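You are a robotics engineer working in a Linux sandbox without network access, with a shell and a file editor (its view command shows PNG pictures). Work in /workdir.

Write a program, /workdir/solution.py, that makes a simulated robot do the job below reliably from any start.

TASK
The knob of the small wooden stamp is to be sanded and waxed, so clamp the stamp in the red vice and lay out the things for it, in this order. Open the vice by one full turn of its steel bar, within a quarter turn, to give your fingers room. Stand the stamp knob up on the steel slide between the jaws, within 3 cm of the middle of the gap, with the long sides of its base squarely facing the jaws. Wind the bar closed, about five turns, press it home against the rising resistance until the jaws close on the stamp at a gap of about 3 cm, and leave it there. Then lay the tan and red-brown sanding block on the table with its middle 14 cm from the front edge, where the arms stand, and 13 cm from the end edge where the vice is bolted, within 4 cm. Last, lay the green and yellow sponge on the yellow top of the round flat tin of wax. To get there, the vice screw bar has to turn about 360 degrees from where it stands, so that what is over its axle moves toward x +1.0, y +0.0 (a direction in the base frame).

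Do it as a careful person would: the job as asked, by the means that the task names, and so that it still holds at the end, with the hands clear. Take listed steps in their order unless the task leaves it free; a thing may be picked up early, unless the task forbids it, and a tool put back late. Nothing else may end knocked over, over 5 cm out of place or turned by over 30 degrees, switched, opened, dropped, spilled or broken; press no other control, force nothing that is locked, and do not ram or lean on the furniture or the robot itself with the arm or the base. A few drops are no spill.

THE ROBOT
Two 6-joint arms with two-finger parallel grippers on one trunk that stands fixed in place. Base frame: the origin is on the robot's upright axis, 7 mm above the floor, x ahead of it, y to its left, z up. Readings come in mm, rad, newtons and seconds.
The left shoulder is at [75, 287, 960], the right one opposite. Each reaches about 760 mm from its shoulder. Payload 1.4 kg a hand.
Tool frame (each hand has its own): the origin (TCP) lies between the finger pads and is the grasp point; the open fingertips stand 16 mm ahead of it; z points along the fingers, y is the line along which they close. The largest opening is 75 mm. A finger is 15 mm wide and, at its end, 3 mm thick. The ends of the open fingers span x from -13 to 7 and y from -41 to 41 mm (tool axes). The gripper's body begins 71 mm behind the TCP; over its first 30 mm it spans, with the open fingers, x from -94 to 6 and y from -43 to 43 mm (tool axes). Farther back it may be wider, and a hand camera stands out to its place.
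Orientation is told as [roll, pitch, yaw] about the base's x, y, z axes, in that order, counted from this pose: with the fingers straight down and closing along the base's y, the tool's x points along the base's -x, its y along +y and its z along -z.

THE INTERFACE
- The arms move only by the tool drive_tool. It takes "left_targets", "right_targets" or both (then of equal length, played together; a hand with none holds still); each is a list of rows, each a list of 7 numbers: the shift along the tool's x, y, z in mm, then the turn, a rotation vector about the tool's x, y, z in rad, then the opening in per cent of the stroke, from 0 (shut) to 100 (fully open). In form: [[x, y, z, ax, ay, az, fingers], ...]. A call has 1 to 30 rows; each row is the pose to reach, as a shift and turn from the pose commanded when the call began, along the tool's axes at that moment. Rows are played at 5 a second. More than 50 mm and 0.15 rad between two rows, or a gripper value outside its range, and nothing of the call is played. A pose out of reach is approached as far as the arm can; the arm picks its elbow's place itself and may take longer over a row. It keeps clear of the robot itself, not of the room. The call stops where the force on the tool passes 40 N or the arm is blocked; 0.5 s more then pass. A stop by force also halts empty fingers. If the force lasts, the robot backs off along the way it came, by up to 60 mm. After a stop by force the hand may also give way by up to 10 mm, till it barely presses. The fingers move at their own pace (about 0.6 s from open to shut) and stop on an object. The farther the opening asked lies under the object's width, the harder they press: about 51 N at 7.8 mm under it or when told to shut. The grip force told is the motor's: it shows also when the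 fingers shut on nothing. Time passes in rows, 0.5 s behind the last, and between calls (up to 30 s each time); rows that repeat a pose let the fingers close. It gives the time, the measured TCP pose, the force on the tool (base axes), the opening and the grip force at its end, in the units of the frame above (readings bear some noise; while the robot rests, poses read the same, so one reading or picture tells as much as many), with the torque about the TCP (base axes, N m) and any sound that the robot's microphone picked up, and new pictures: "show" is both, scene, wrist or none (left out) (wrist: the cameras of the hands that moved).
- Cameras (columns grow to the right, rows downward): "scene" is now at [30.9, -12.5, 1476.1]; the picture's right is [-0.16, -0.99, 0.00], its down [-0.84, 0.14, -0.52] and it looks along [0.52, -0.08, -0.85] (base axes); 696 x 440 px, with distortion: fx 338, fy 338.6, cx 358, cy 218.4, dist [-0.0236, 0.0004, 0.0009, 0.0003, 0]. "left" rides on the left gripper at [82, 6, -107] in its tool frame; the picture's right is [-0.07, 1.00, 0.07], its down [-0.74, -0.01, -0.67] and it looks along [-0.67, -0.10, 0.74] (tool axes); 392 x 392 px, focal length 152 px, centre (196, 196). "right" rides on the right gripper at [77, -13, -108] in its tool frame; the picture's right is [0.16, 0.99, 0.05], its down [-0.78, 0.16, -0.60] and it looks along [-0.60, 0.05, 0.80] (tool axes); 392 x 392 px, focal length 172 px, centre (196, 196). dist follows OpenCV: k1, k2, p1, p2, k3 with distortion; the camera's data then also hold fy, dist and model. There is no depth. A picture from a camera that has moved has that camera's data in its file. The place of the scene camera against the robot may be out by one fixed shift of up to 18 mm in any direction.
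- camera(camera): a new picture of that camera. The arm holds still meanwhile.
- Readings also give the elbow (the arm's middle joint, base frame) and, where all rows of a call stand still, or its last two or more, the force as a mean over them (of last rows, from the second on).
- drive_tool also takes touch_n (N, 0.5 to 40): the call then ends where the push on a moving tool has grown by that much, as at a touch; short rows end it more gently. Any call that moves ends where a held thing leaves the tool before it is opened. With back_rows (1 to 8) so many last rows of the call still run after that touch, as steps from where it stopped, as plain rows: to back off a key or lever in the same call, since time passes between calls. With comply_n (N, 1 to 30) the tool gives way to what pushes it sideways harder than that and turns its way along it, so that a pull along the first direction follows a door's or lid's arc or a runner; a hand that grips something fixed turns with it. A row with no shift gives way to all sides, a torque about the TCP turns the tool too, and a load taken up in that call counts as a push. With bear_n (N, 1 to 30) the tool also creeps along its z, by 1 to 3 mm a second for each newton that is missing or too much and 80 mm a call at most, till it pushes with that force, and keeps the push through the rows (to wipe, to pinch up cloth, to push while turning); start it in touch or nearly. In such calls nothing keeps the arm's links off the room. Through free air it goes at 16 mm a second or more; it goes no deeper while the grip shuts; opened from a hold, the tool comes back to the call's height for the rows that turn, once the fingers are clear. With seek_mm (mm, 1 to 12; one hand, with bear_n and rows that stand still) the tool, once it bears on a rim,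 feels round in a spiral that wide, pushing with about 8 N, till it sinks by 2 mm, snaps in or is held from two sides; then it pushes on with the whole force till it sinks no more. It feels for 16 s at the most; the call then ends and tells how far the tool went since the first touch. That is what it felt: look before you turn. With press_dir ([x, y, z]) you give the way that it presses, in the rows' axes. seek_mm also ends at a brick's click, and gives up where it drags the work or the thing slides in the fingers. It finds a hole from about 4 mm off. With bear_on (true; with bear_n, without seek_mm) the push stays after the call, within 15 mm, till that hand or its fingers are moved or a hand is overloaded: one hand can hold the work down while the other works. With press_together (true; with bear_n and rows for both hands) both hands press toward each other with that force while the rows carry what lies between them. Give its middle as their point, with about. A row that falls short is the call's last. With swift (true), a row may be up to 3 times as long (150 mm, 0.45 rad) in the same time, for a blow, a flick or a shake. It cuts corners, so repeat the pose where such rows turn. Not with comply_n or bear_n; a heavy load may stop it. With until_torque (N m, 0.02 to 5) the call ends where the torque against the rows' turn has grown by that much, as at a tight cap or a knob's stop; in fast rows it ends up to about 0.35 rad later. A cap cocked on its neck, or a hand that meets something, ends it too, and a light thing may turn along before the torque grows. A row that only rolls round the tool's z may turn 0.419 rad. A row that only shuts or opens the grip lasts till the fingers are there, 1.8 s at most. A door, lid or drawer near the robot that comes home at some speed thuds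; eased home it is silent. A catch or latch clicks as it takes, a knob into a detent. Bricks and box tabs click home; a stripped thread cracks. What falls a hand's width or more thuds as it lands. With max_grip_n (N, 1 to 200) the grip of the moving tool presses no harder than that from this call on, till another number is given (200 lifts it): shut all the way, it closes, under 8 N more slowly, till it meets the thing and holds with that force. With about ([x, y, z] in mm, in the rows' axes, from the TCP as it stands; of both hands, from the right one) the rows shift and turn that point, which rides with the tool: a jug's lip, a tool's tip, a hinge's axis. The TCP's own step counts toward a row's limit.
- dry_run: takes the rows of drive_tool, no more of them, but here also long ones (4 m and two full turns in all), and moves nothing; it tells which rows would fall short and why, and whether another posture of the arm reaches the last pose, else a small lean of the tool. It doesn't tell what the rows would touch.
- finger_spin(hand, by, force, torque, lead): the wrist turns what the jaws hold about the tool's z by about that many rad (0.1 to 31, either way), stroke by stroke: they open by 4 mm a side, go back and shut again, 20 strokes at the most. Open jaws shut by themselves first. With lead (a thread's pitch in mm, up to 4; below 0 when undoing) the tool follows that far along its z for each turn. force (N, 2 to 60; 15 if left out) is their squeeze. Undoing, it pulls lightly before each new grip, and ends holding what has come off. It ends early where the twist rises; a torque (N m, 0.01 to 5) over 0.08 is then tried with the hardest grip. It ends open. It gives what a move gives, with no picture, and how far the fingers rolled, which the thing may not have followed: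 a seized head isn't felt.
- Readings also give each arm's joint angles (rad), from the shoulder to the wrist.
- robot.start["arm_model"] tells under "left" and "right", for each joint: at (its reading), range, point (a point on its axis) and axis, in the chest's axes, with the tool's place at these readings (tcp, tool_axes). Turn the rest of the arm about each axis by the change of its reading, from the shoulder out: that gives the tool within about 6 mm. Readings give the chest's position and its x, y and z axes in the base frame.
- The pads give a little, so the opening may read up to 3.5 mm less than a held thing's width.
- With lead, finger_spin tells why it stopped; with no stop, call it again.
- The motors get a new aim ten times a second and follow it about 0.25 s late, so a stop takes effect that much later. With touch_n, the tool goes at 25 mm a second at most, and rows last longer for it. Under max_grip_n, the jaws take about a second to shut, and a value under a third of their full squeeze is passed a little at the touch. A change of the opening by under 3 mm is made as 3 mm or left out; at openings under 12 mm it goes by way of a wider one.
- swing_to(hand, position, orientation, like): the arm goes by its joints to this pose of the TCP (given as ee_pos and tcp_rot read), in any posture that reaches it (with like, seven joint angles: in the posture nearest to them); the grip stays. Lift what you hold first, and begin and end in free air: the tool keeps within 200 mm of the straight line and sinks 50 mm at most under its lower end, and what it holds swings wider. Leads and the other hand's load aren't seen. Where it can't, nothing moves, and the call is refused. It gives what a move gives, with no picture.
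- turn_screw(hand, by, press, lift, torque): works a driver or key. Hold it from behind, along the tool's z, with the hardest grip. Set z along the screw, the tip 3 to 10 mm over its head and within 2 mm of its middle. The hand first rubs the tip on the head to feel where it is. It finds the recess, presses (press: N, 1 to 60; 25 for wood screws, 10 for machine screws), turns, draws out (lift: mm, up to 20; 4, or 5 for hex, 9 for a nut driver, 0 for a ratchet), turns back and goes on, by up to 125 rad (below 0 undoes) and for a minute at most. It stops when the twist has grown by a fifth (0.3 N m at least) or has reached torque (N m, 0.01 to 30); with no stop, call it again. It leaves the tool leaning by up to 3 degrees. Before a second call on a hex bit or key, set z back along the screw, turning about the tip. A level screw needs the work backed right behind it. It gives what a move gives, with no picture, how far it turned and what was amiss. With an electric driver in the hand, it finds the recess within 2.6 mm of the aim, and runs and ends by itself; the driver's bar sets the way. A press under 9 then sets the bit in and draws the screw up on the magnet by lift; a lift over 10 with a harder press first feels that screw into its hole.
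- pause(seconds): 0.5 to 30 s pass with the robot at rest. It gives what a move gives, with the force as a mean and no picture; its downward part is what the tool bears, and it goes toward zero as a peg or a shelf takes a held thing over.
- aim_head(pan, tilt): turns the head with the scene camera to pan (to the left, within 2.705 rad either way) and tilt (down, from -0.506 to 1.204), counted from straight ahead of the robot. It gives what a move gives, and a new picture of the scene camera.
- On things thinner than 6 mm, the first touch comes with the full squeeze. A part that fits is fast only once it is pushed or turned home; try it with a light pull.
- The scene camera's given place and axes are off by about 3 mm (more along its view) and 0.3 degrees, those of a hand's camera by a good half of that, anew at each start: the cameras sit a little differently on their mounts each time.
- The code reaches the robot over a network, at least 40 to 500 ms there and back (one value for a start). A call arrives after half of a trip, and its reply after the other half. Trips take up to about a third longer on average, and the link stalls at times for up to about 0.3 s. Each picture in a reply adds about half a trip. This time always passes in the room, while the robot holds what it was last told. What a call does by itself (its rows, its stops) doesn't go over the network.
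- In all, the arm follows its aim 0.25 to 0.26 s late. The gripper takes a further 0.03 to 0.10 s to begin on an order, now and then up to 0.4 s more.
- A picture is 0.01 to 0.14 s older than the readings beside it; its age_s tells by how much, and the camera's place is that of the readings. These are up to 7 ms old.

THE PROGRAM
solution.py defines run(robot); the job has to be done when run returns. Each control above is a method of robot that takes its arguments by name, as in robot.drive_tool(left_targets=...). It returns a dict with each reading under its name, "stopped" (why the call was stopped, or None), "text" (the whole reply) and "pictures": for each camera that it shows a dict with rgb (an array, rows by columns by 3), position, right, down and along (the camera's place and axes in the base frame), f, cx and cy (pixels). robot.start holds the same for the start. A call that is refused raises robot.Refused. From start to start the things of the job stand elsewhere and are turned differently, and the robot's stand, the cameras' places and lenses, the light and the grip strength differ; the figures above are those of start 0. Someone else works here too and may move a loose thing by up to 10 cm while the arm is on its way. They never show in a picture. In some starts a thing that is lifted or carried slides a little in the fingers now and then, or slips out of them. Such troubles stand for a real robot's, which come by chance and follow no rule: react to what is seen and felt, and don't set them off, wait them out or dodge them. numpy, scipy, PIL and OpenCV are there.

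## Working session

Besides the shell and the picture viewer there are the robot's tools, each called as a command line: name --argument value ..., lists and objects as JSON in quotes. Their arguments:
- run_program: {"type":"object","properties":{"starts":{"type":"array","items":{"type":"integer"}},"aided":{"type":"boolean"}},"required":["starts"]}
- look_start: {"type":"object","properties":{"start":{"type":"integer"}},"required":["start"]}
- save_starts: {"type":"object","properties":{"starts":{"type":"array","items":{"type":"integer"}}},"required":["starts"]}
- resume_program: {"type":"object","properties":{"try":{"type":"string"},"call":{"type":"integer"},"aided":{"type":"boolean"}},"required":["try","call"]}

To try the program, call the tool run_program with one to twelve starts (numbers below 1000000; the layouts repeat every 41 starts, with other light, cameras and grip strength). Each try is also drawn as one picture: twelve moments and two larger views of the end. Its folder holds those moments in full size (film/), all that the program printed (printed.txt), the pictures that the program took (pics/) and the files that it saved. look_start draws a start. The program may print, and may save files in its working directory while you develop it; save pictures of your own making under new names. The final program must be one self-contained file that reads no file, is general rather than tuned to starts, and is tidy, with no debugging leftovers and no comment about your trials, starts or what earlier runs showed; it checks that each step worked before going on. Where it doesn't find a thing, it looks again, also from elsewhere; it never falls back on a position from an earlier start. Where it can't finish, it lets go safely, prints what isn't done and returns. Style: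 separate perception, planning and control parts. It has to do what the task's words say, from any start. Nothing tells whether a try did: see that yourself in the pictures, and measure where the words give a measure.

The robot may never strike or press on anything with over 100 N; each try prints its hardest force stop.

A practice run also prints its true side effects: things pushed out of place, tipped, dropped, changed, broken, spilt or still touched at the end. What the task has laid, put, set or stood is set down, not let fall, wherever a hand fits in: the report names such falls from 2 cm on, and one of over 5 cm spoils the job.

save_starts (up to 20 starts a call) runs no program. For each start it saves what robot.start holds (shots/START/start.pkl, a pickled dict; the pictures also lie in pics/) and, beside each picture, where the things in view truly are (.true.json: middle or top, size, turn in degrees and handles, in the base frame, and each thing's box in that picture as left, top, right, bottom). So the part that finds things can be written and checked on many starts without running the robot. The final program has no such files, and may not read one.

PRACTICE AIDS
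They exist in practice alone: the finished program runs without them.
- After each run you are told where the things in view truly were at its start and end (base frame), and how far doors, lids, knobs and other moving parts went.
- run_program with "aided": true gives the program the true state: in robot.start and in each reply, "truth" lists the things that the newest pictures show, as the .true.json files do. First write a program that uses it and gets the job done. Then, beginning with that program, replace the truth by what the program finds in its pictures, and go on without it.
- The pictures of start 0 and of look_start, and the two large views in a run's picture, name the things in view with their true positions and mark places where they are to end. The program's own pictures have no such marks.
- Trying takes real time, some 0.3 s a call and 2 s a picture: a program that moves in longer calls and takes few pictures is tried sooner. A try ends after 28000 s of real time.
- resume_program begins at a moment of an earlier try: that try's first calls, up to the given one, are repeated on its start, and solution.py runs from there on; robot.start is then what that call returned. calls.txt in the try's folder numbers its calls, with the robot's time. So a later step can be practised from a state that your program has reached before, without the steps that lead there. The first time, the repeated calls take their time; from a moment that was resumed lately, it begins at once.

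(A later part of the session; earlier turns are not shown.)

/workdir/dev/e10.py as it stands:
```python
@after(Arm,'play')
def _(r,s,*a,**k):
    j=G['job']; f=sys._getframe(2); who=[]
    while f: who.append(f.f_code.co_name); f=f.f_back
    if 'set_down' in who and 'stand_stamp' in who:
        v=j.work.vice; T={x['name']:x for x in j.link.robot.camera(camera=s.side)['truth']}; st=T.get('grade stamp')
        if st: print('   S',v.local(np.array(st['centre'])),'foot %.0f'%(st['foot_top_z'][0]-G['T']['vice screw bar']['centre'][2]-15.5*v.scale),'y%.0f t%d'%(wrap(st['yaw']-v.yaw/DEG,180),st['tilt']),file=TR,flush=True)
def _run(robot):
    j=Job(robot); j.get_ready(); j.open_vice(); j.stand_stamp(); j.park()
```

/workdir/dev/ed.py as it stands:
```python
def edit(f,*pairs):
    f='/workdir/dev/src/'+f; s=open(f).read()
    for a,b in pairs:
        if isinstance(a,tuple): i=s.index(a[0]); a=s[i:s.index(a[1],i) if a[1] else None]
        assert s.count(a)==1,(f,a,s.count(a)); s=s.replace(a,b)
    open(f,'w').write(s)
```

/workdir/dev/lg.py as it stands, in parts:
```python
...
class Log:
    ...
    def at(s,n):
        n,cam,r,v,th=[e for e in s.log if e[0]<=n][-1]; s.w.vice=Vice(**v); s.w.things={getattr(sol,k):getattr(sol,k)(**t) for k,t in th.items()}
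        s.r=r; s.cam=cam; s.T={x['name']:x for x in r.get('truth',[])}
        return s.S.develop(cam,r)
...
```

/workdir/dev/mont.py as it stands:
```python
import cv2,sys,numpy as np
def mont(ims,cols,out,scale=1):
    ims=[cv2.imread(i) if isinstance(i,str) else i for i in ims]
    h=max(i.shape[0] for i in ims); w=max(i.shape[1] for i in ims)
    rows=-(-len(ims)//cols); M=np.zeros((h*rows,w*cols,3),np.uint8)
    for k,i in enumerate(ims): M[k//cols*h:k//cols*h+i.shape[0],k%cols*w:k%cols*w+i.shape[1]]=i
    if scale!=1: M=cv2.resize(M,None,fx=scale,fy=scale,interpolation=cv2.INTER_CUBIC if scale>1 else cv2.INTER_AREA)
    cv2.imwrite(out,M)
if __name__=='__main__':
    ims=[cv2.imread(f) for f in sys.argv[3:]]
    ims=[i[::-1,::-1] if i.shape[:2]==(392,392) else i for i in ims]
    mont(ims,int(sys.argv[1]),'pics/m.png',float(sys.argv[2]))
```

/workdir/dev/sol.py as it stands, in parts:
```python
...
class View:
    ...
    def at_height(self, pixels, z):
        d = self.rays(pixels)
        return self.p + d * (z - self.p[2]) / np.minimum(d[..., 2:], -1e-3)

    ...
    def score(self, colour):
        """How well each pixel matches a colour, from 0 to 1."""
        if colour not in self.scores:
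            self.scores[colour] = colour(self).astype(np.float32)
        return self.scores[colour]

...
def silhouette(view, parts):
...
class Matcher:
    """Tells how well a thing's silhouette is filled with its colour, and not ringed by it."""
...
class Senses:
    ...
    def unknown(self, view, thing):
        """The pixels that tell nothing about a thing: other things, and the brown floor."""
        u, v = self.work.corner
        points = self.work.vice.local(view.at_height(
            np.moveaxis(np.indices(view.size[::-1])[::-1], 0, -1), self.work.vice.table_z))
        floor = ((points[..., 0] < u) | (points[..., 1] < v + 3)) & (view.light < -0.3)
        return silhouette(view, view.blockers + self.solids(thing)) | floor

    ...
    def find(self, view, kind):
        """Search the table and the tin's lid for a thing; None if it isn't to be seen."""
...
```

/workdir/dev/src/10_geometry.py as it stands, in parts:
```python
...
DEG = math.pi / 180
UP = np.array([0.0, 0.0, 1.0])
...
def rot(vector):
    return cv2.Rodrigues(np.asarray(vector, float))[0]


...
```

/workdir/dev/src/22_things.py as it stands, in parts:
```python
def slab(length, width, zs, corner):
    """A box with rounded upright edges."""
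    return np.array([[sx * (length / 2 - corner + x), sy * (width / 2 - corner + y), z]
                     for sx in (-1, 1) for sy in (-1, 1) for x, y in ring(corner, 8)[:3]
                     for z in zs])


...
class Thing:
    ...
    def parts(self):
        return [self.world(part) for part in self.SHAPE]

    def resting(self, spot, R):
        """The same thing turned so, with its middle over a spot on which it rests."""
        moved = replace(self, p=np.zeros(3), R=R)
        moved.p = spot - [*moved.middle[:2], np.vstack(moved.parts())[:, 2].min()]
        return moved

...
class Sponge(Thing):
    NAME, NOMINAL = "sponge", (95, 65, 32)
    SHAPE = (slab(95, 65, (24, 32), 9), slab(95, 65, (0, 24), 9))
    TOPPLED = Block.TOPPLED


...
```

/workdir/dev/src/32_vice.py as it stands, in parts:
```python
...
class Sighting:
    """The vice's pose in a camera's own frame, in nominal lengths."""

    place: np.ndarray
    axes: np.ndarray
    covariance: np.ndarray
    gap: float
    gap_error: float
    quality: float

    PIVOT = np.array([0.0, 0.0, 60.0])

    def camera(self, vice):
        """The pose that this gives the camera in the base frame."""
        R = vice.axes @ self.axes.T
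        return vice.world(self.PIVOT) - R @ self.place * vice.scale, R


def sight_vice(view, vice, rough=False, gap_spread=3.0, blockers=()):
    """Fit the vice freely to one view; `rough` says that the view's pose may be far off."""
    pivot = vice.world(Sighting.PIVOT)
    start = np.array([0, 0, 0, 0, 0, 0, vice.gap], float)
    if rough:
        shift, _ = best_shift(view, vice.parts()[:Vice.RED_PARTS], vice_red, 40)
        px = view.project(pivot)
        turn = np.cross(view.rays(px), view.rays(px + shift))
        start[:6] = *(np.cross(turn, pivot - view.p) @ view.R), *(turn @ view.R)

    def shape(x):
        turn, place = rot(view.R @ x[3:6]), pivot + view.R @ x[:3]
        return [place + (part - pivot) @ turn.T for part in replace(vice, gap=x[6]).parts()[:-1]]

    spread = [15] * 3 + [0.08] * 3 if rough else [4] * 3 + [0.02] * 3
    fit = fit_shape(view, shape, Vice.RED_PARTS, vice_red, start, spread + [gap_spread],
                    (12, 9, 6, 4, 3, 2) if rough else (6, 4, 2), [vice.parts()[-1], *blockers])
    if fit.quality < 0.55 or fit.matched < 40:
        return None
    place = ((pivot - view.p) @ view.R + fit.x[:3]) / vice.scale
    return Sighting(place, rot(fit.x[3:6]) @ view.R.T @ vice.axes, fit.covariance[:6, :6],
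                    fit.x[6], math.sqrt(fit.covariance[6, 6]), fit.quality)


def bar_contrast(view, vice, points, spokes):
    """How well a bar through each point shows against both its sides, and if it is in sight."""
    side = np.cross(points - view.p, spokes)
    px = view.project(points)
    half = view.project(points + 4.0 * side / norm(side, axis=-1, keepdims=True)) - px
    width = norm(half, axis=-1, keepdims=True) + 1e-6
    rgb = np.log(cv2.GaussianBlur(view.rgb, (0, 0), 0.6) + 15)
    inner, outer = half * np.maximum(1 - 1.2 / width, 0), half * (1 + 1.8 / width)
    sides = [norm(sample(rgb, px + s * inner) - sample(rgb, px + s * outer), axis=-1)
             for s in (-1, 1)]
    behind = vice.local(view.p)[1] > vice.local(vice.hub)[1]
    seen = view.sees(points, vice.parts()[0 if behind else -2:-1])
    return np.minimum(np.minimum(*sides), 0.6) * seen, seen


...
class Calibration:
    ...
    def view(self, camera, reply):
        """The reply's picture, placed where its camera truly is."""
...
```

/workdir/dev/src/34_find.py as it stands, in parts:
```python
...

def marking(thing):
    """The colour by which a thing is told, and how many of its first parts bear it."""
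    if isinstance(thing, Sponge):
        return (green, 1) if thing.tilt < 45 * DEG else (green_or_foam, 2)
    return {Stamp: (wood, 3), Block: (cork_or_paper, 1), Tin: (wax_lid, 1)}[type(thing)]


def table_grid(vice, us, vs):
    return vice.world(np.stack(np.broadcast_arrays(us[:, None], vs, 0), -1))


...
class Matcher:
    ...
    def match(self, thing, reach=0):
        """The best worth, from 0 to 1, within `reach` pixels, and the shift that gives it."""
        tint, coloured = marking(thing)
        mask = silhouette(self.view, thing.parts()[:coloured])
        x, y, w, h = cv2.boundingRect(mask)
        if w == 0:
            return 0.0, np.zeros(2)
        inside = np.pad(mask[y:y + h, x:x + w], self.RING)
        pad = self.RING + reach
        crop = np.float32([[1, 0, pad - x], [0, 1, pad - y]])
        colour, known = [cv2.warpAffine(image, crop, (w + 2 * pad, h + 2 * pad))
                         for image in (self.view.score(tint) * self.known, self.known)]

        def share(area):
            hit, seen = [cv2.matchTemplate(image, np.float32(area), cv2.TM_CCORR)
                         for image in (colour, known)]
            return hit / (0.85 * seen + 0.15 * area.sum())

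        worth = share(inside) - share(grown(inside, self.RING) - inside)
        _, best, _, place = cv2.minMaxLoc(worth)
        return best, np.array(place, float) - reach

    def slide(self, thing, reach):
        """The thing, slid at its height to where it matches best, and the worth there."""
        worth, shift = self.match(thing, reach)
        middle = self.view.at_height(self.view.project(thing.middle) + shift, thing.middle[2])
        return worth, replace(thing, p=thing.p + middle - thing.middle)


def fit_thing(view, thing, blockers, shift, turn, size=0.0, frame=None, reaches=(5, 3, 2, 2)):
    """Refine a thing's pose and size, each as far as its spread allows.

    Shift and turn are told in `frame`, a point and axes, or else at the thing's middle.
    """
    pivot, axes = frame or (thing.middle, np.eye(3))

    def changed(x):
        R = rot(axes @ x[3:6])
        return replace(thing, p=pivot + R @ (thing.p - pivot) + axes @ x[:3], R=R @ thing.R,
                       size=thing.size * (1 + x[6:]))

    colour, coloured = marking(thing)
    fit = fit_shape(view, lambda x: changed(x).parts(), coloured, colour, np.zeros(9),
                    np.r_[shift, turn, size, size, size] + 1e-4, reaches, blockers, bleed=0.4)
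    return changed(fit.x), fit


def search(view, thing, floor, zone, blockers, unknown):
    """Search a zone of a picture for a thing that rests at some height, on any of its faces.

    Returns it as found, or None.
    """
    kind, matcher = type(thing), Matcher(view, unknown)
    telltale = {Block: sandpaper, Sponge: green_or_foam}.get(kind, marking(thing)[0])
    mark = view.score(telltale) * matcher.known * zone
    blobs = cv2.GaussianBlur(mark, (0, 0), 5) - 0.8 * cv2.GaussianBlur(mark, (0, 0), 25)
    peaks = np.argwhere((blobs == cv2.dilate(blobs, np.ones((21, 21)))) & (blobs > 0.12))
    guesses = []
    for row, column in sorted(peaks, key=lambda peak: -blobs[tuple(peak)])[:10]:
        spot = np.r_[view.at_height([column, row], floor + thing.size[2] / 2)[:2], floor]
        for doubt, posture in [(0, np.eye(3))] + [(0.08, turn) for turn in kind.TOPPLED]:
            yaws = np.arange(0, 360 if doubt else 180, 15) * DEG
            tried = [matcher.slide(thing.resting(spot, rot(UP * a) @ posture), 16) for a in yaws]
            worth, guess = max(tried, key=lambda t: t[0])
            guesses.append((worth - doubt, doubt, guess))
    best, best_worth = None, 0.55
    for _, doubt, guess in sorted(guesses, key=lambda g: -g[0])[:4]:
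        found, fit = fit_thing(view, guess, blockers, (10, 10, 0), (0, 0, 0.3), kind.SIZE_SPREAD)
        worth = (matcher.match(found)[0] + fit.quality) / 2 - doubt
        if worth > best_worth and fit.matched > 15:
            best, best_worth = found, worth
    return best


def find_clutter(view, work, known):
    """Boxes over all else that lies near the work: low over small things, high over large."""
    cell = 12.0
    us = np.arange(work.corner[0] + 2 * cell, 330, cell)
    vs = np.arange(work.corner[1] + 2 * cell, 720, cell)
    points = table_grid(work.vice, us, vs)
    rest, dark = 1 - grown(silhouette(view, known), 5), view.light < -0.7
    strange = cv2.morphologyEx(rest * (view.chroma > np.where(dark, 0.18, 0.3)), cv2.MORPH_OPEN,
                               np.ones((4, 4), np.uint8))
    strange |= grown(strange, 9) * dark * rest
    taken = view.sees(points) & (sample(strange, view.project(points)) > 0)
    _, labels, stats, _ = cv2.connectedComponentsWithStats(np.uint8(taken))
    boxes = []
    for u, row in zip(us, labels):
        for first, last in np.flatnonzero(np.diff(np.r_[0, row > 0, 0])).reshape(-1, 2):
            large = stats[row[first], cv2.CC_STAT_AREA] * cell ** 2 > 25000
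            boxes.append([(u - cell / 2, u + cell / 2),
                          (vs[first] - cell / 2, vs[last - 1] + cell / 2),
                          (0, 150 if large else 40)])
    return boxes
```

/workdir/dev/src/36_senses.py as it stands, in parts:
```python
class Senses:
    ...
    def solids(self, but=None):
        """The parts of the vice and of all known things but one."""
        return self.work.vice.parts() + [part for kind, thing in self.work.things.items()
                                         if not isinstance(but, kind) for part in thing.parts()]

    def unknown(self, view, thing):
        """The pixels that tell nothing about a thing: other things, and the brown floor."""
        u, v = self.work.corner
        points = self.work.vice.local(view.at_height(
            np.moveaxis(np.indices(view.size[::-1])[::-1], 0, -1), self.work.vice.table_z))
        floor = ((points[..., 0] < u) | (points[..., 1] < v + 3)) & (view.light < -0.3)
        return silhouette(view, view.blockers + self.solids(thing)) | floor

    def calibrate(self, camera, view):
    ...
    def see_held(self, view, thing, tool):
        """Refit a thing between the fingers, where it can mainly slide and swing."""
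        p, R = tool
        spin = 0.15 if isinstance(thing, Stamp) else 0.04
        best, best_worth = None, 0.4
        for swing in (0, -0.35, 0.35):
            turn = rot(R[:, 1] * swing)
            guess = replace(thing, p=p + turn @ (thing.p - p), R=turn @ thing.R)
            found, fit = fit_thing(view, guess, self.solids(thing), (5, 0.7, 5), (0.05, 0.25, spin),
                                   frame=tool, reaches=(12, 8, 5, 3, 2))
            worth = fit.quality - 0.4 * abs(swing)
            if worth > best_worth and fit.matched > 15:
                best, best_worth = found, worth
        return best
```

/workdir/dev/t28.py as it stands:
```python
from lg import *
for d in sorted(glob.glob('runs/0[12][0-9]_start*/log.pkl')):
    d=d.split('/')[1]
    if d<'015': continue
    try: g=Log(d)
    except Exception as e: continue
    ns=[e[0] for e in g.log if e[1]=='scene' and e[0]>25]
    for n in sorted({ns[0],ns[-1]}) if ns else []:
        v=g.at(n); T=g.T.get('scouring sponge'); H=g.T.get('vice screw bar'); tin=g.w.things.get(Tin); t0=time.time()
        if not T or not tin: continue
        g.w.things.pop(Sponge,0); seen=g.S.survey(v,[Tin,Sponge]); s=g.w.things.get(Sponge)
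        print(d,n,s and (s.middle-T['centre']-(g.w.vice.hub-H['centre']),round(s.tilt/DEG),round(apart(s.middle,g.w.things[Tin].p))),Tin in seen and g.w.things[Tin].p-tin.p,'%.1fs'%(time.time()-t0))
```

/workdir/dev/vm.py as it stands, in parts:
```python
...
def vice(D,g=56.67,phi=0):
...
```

View /workdir/pics/m.png

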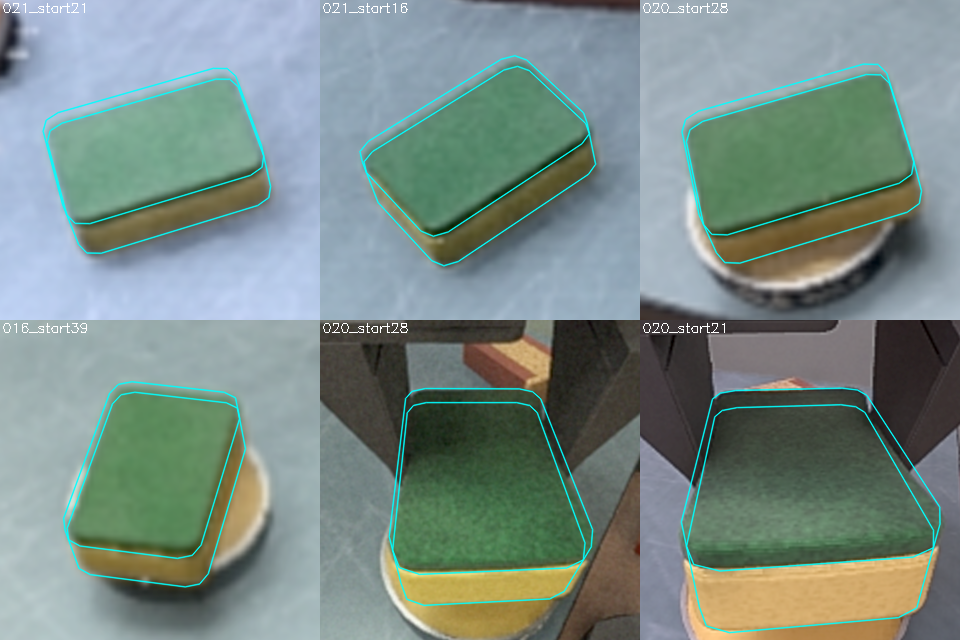

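```bash
cd /workdir && python3 - <<'E'
import sys; sys.path.insert(0,'dev')
from ed import edit
edit('22_things.py',("    SHAPE = (slab(95, 65, (24, 32), 9), slab(95, 65, (0, 24), 9))\n","""    SHAPE = (np.vstack([slab(94, 64, (26, 29), 9), slab(89, 59, (32,), 7)]),
             slab(94, 64, (0, 26), 9))
"""))
edit('34_find.py',(('    guesses = []\n    for row','def find_clutter'),'''    spots = [np.r_[view.at_height(peak[::-1], floor + thing.size[2] / 2)[:2], floor]
             for peak in sorted(peaks, key=lambda peak: -blobs[tuple(peak)])[:10]]
    best, best_worth = None, 0.55
    for doubt, posture in [(0, np.eye(3))] + [(0.08, turn) for turn in kind.TOPPLED]:
        turns = [rot(UP * yaw) @ posture for yaw in np.arange(0, 360 if doubt else 180, 15) * DEG]
        guesses = [max((matcher.slide(thing.resting(spot, R), 16) for R in turns),
                       key=lambda guess: guess[0]) for spot in spots]
        for _, guess in sorted(guesses, key=lambda guess: -guess[0])[:2]:
            found, fit = fit_thing(view, guess, blockers, (10, 10, 0), (0, 0, 0.3),
                                   kind.SIZE_SPREAD)
            worth = (matcher.match(found)[0] + fit.quality) / 2 - doubt
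            if worth > best_worth and fit.matched > 15:
                best, best_worth = found, worth
    return best


'''))
edit('36_senses.py',('''        return silhouette(view, view.blockers + self.solids(thing)) | floor
''','''        mask = silhouette(view, view.blockers + self.solids(thing)) | floor
        return mask * (view.score(green) < 0.5) if isinstance(thing, Sponge) else mask
'''))
edit('32_vice.py',(('    gap_error: float\n','    PIVOT = np'),'\n'),(('\n    def camera(self, vice):','\n\ndef sight_vice'),''),
("def sight_vice(view, vice, rough=False, gap_spread=3.0, blockers=()):","def sight_vice(view, vice, rough):"),
("spread + [gap_spread],","spread + [3.0],"),("[vice.parts()[-1], *blockers])","vice.parts()[-1:])"),
(('    return Sighting(place','\n\n\ndef bar_contrast'),"    return Sighting(place, rot(fit.x[3:6]) @ view.R.T @ vice.axes, fit.covariance[:6, :6], fit.x[6])"))
E
dev/build.sh; python3 dev/t28.py | grep -v ", 0, 1[0-9][0-9])\|, 0, 2[0-9][0-9])"
```

```text
015_start0 489 (array([3.8, 5.4, 2.9]), 180, 3) False 1.6s
015_start36 560 (array([-2. , -2.7,  2.4]), 180, 4) False 1.7s
016_start11 479 (array([3.4, 6.1, 2.1]), 0, 5) False 2.0s
016_start19 36 (array([ 0.3,  1.1, -1.2]), 180, 196) [-2.3 -4.6 -2.7] 2.4s
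016_start19 581 (array([2.7, 5.2, 2. ]), 90, 8) [-0.1 -1.3 -0. ] 2.4s
016_start28 35 (array([-3.5,  0.3, -0.8]), 180, 128) [-4.1  9.5 -3.7] 1.6s
016_start28 510 (array([-4.2,  0.3, -0.8]), 180, 128) [ 0.1 -0.   0. ] 2.2s
016_start36 564 (array([-2.7, -1.4,  2.4]), 180, 7) False 1.5s
016_start39 547 (array([4. , 0.4, 2.4]), 0, 4) False 1.4s
020_start19 539 (array([0.4, 3.5, 2.2]), 0, 2) False 3.1s
020_start21 579 (array([-3. ,  2.3,  2.2]), 0, 6) False 2.3s
020_start28 552 (array([-4.9, -3.2,  2.3]), 180, 8) False 1.9s
021_start16 35 (array([ 2. ,  2.8, -1.3]), 180, 199) [-3.5  4.6 -0.5] 2.4s
021_start16 99 (array([ 1.9,  3. , -1.3]), 180, 199) [-0.  -0.2 -0. ] 2.6s
```

```bash
cd /workdir && cat > dev/t30.py <<'E'
from lg import *
f0=sol.fit_thing
def ft(v,g,*a,**k):
    r=f0(v,g,*a,**k); print('   t%.0f y%.0f->%.0f q%.2f w%.2f bleed?'%(g.tilt/DEG,g.yaw/DEG,r[0].yaw/DEG,r[1].quality,Matcher(v,G.S.unknown(v,g)).match(r[0])[0]),r[0].p); return r
for d,n in (('021_start16',35),('016_start28',35),('020_start28',552)):
    G=Log(d); v=G.at(n); print(d); sol.fit_thing=ft; G.S.find(v,Sponge); sol.fit_thing=f0
E
python3 dev/t30.py
```

```text
021_start16
   t0 y135->132 q0.94 w0.83 bleed? [547.7 193.2 826.1]
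   t0 y135->132 q0.94 w0.83 bleed? [547.7 193.2 826.1]
   t180 y135->132 q1.00 w0.93 bleed? [542.9 190.3 860. ]
   t180 y135->132 q1.00 w0.93 bleed? [542.9 190.4 860. ]
   t90 y135->130 q0.68 w0.87 bleed? [518.3 174.1 860. ]
   t90 y-45->-50 q0.74 w0.87 bleed? [543.2 193.8 860. ]
016_start28
   t0 y90->95 q0.80 w0.86 bleed? [544.5 288.  808.8]
   t180 y90->96 q1.00 w0.88 bleed? [541.9 286.1 842.2]
   t90 y105->98 q0.72 w0.87 bleed? [513.7 278.6 842.2]
020_start28
   t0 y120->123 q0.82 w0.84 bleed? [444.4 328.4 808.6]
   t0 y120->123 q0.82 w0.84 bleed? [444.4 328.4 808.6]
   t180 y120->123 q1.00 w0.91 bleed? [438.9 327.4 841.8]
   t180 y120->123 q1.00 w0.91 bleed? [438.9 327.4 841.8]
   t90 y-60->-57 q0.93 w0.90 bleed? [445.5 330.1 841.8]
   t90 y120->123 q0.92 w0.90 bleed? [419.5 313.3 841.8]
```

```bash
cd /workdir && python3 - <<'E'
import sys; sys.path.insert(0,'dev')
from ed import edit
edit('22_things.py',(("    SHAPE = (np.vstack([slab(94","    TOPPLED = Block"),"    SHAPE = (slab(95, 65, (0, 32), 9),)\n"))
edit('34_find.py',(('def marking(','def table_grid'),'''# The colour by which each kind of thing is told, and how many of its first parts bear it.
MARKINGS = {Stamp: (wood, 3), Block: (cork_or_paper, 1), Sponge: (green_or_foam, 1),
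            Tin: (wax_lid, 1)}


'''),("tint, coloured = marking(thing)","tint, coloured = MARKINGS[type(thing)]"),("colour, coloured = marking(thing)","colour, coloured = MARKINGS[type(thing)]"),
("{Block: sandpaper, Sponge: green_or_foam}.get(kind, marking(thing)[0])","sandpaper if kind is Block else MARKINGS[kind][0]"))
edit('36_senses.py',("colour, coloured = marking(thing)","colour, coloured = MARKINGS[type(thing)]"),("0.4 * abs(swing)","0.6 * abs(swing)"))
E
dev/build.sh; python3 dev/t28.py | grep -v ", 0, 1[0-9][0-9])\|, 0, 2[0-9][0-9])"; sed -n '1,8p' dev/e10.py | grep -v "^def _run" > dev/w2.py; tail -2 dev/w2.py | cut -c1-60; dev/build.sh dev/dbg.py dev/w2.py
```

```text
015_start0 489 (array([2.7, 4.5, 2.9]), 0, 3) False 1.4s
015_start36 560 (array([-2.9, -3.5,  2.4]), 0, 3) False 1.4s
016_start11 479 (array([1.4, 2.9, 2.1]), 0, 2) False 2.2s
016_start19 581 (array([0.8, 5.3, 2.6]), 90, 10) [-0.  -1.3 -0. ] 3.2s
016_start36 564 (array([-3.7, -2.2,  2.4]), 0, 6) False 1.8s
016_start39 547 (array([-0.3, -0.9,  2.4]), 0, 3) False 1.8s
020_start19 539 (array([-1.3,  1.5,  2.2]), 0, 1) False 2.7s
020_start21 579 (array([-4.9,  1.5,  2.2]), 0, 8) False 2.4s
020_start28 552 (array([-5.8, -3.9,  2.3]), 0, 8) False 1.4s
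        v=j.work.vice; T={x['name']:x for x in j.link.robot.
        if st: print('   S',v.local(np.array(st['centre'])),
```

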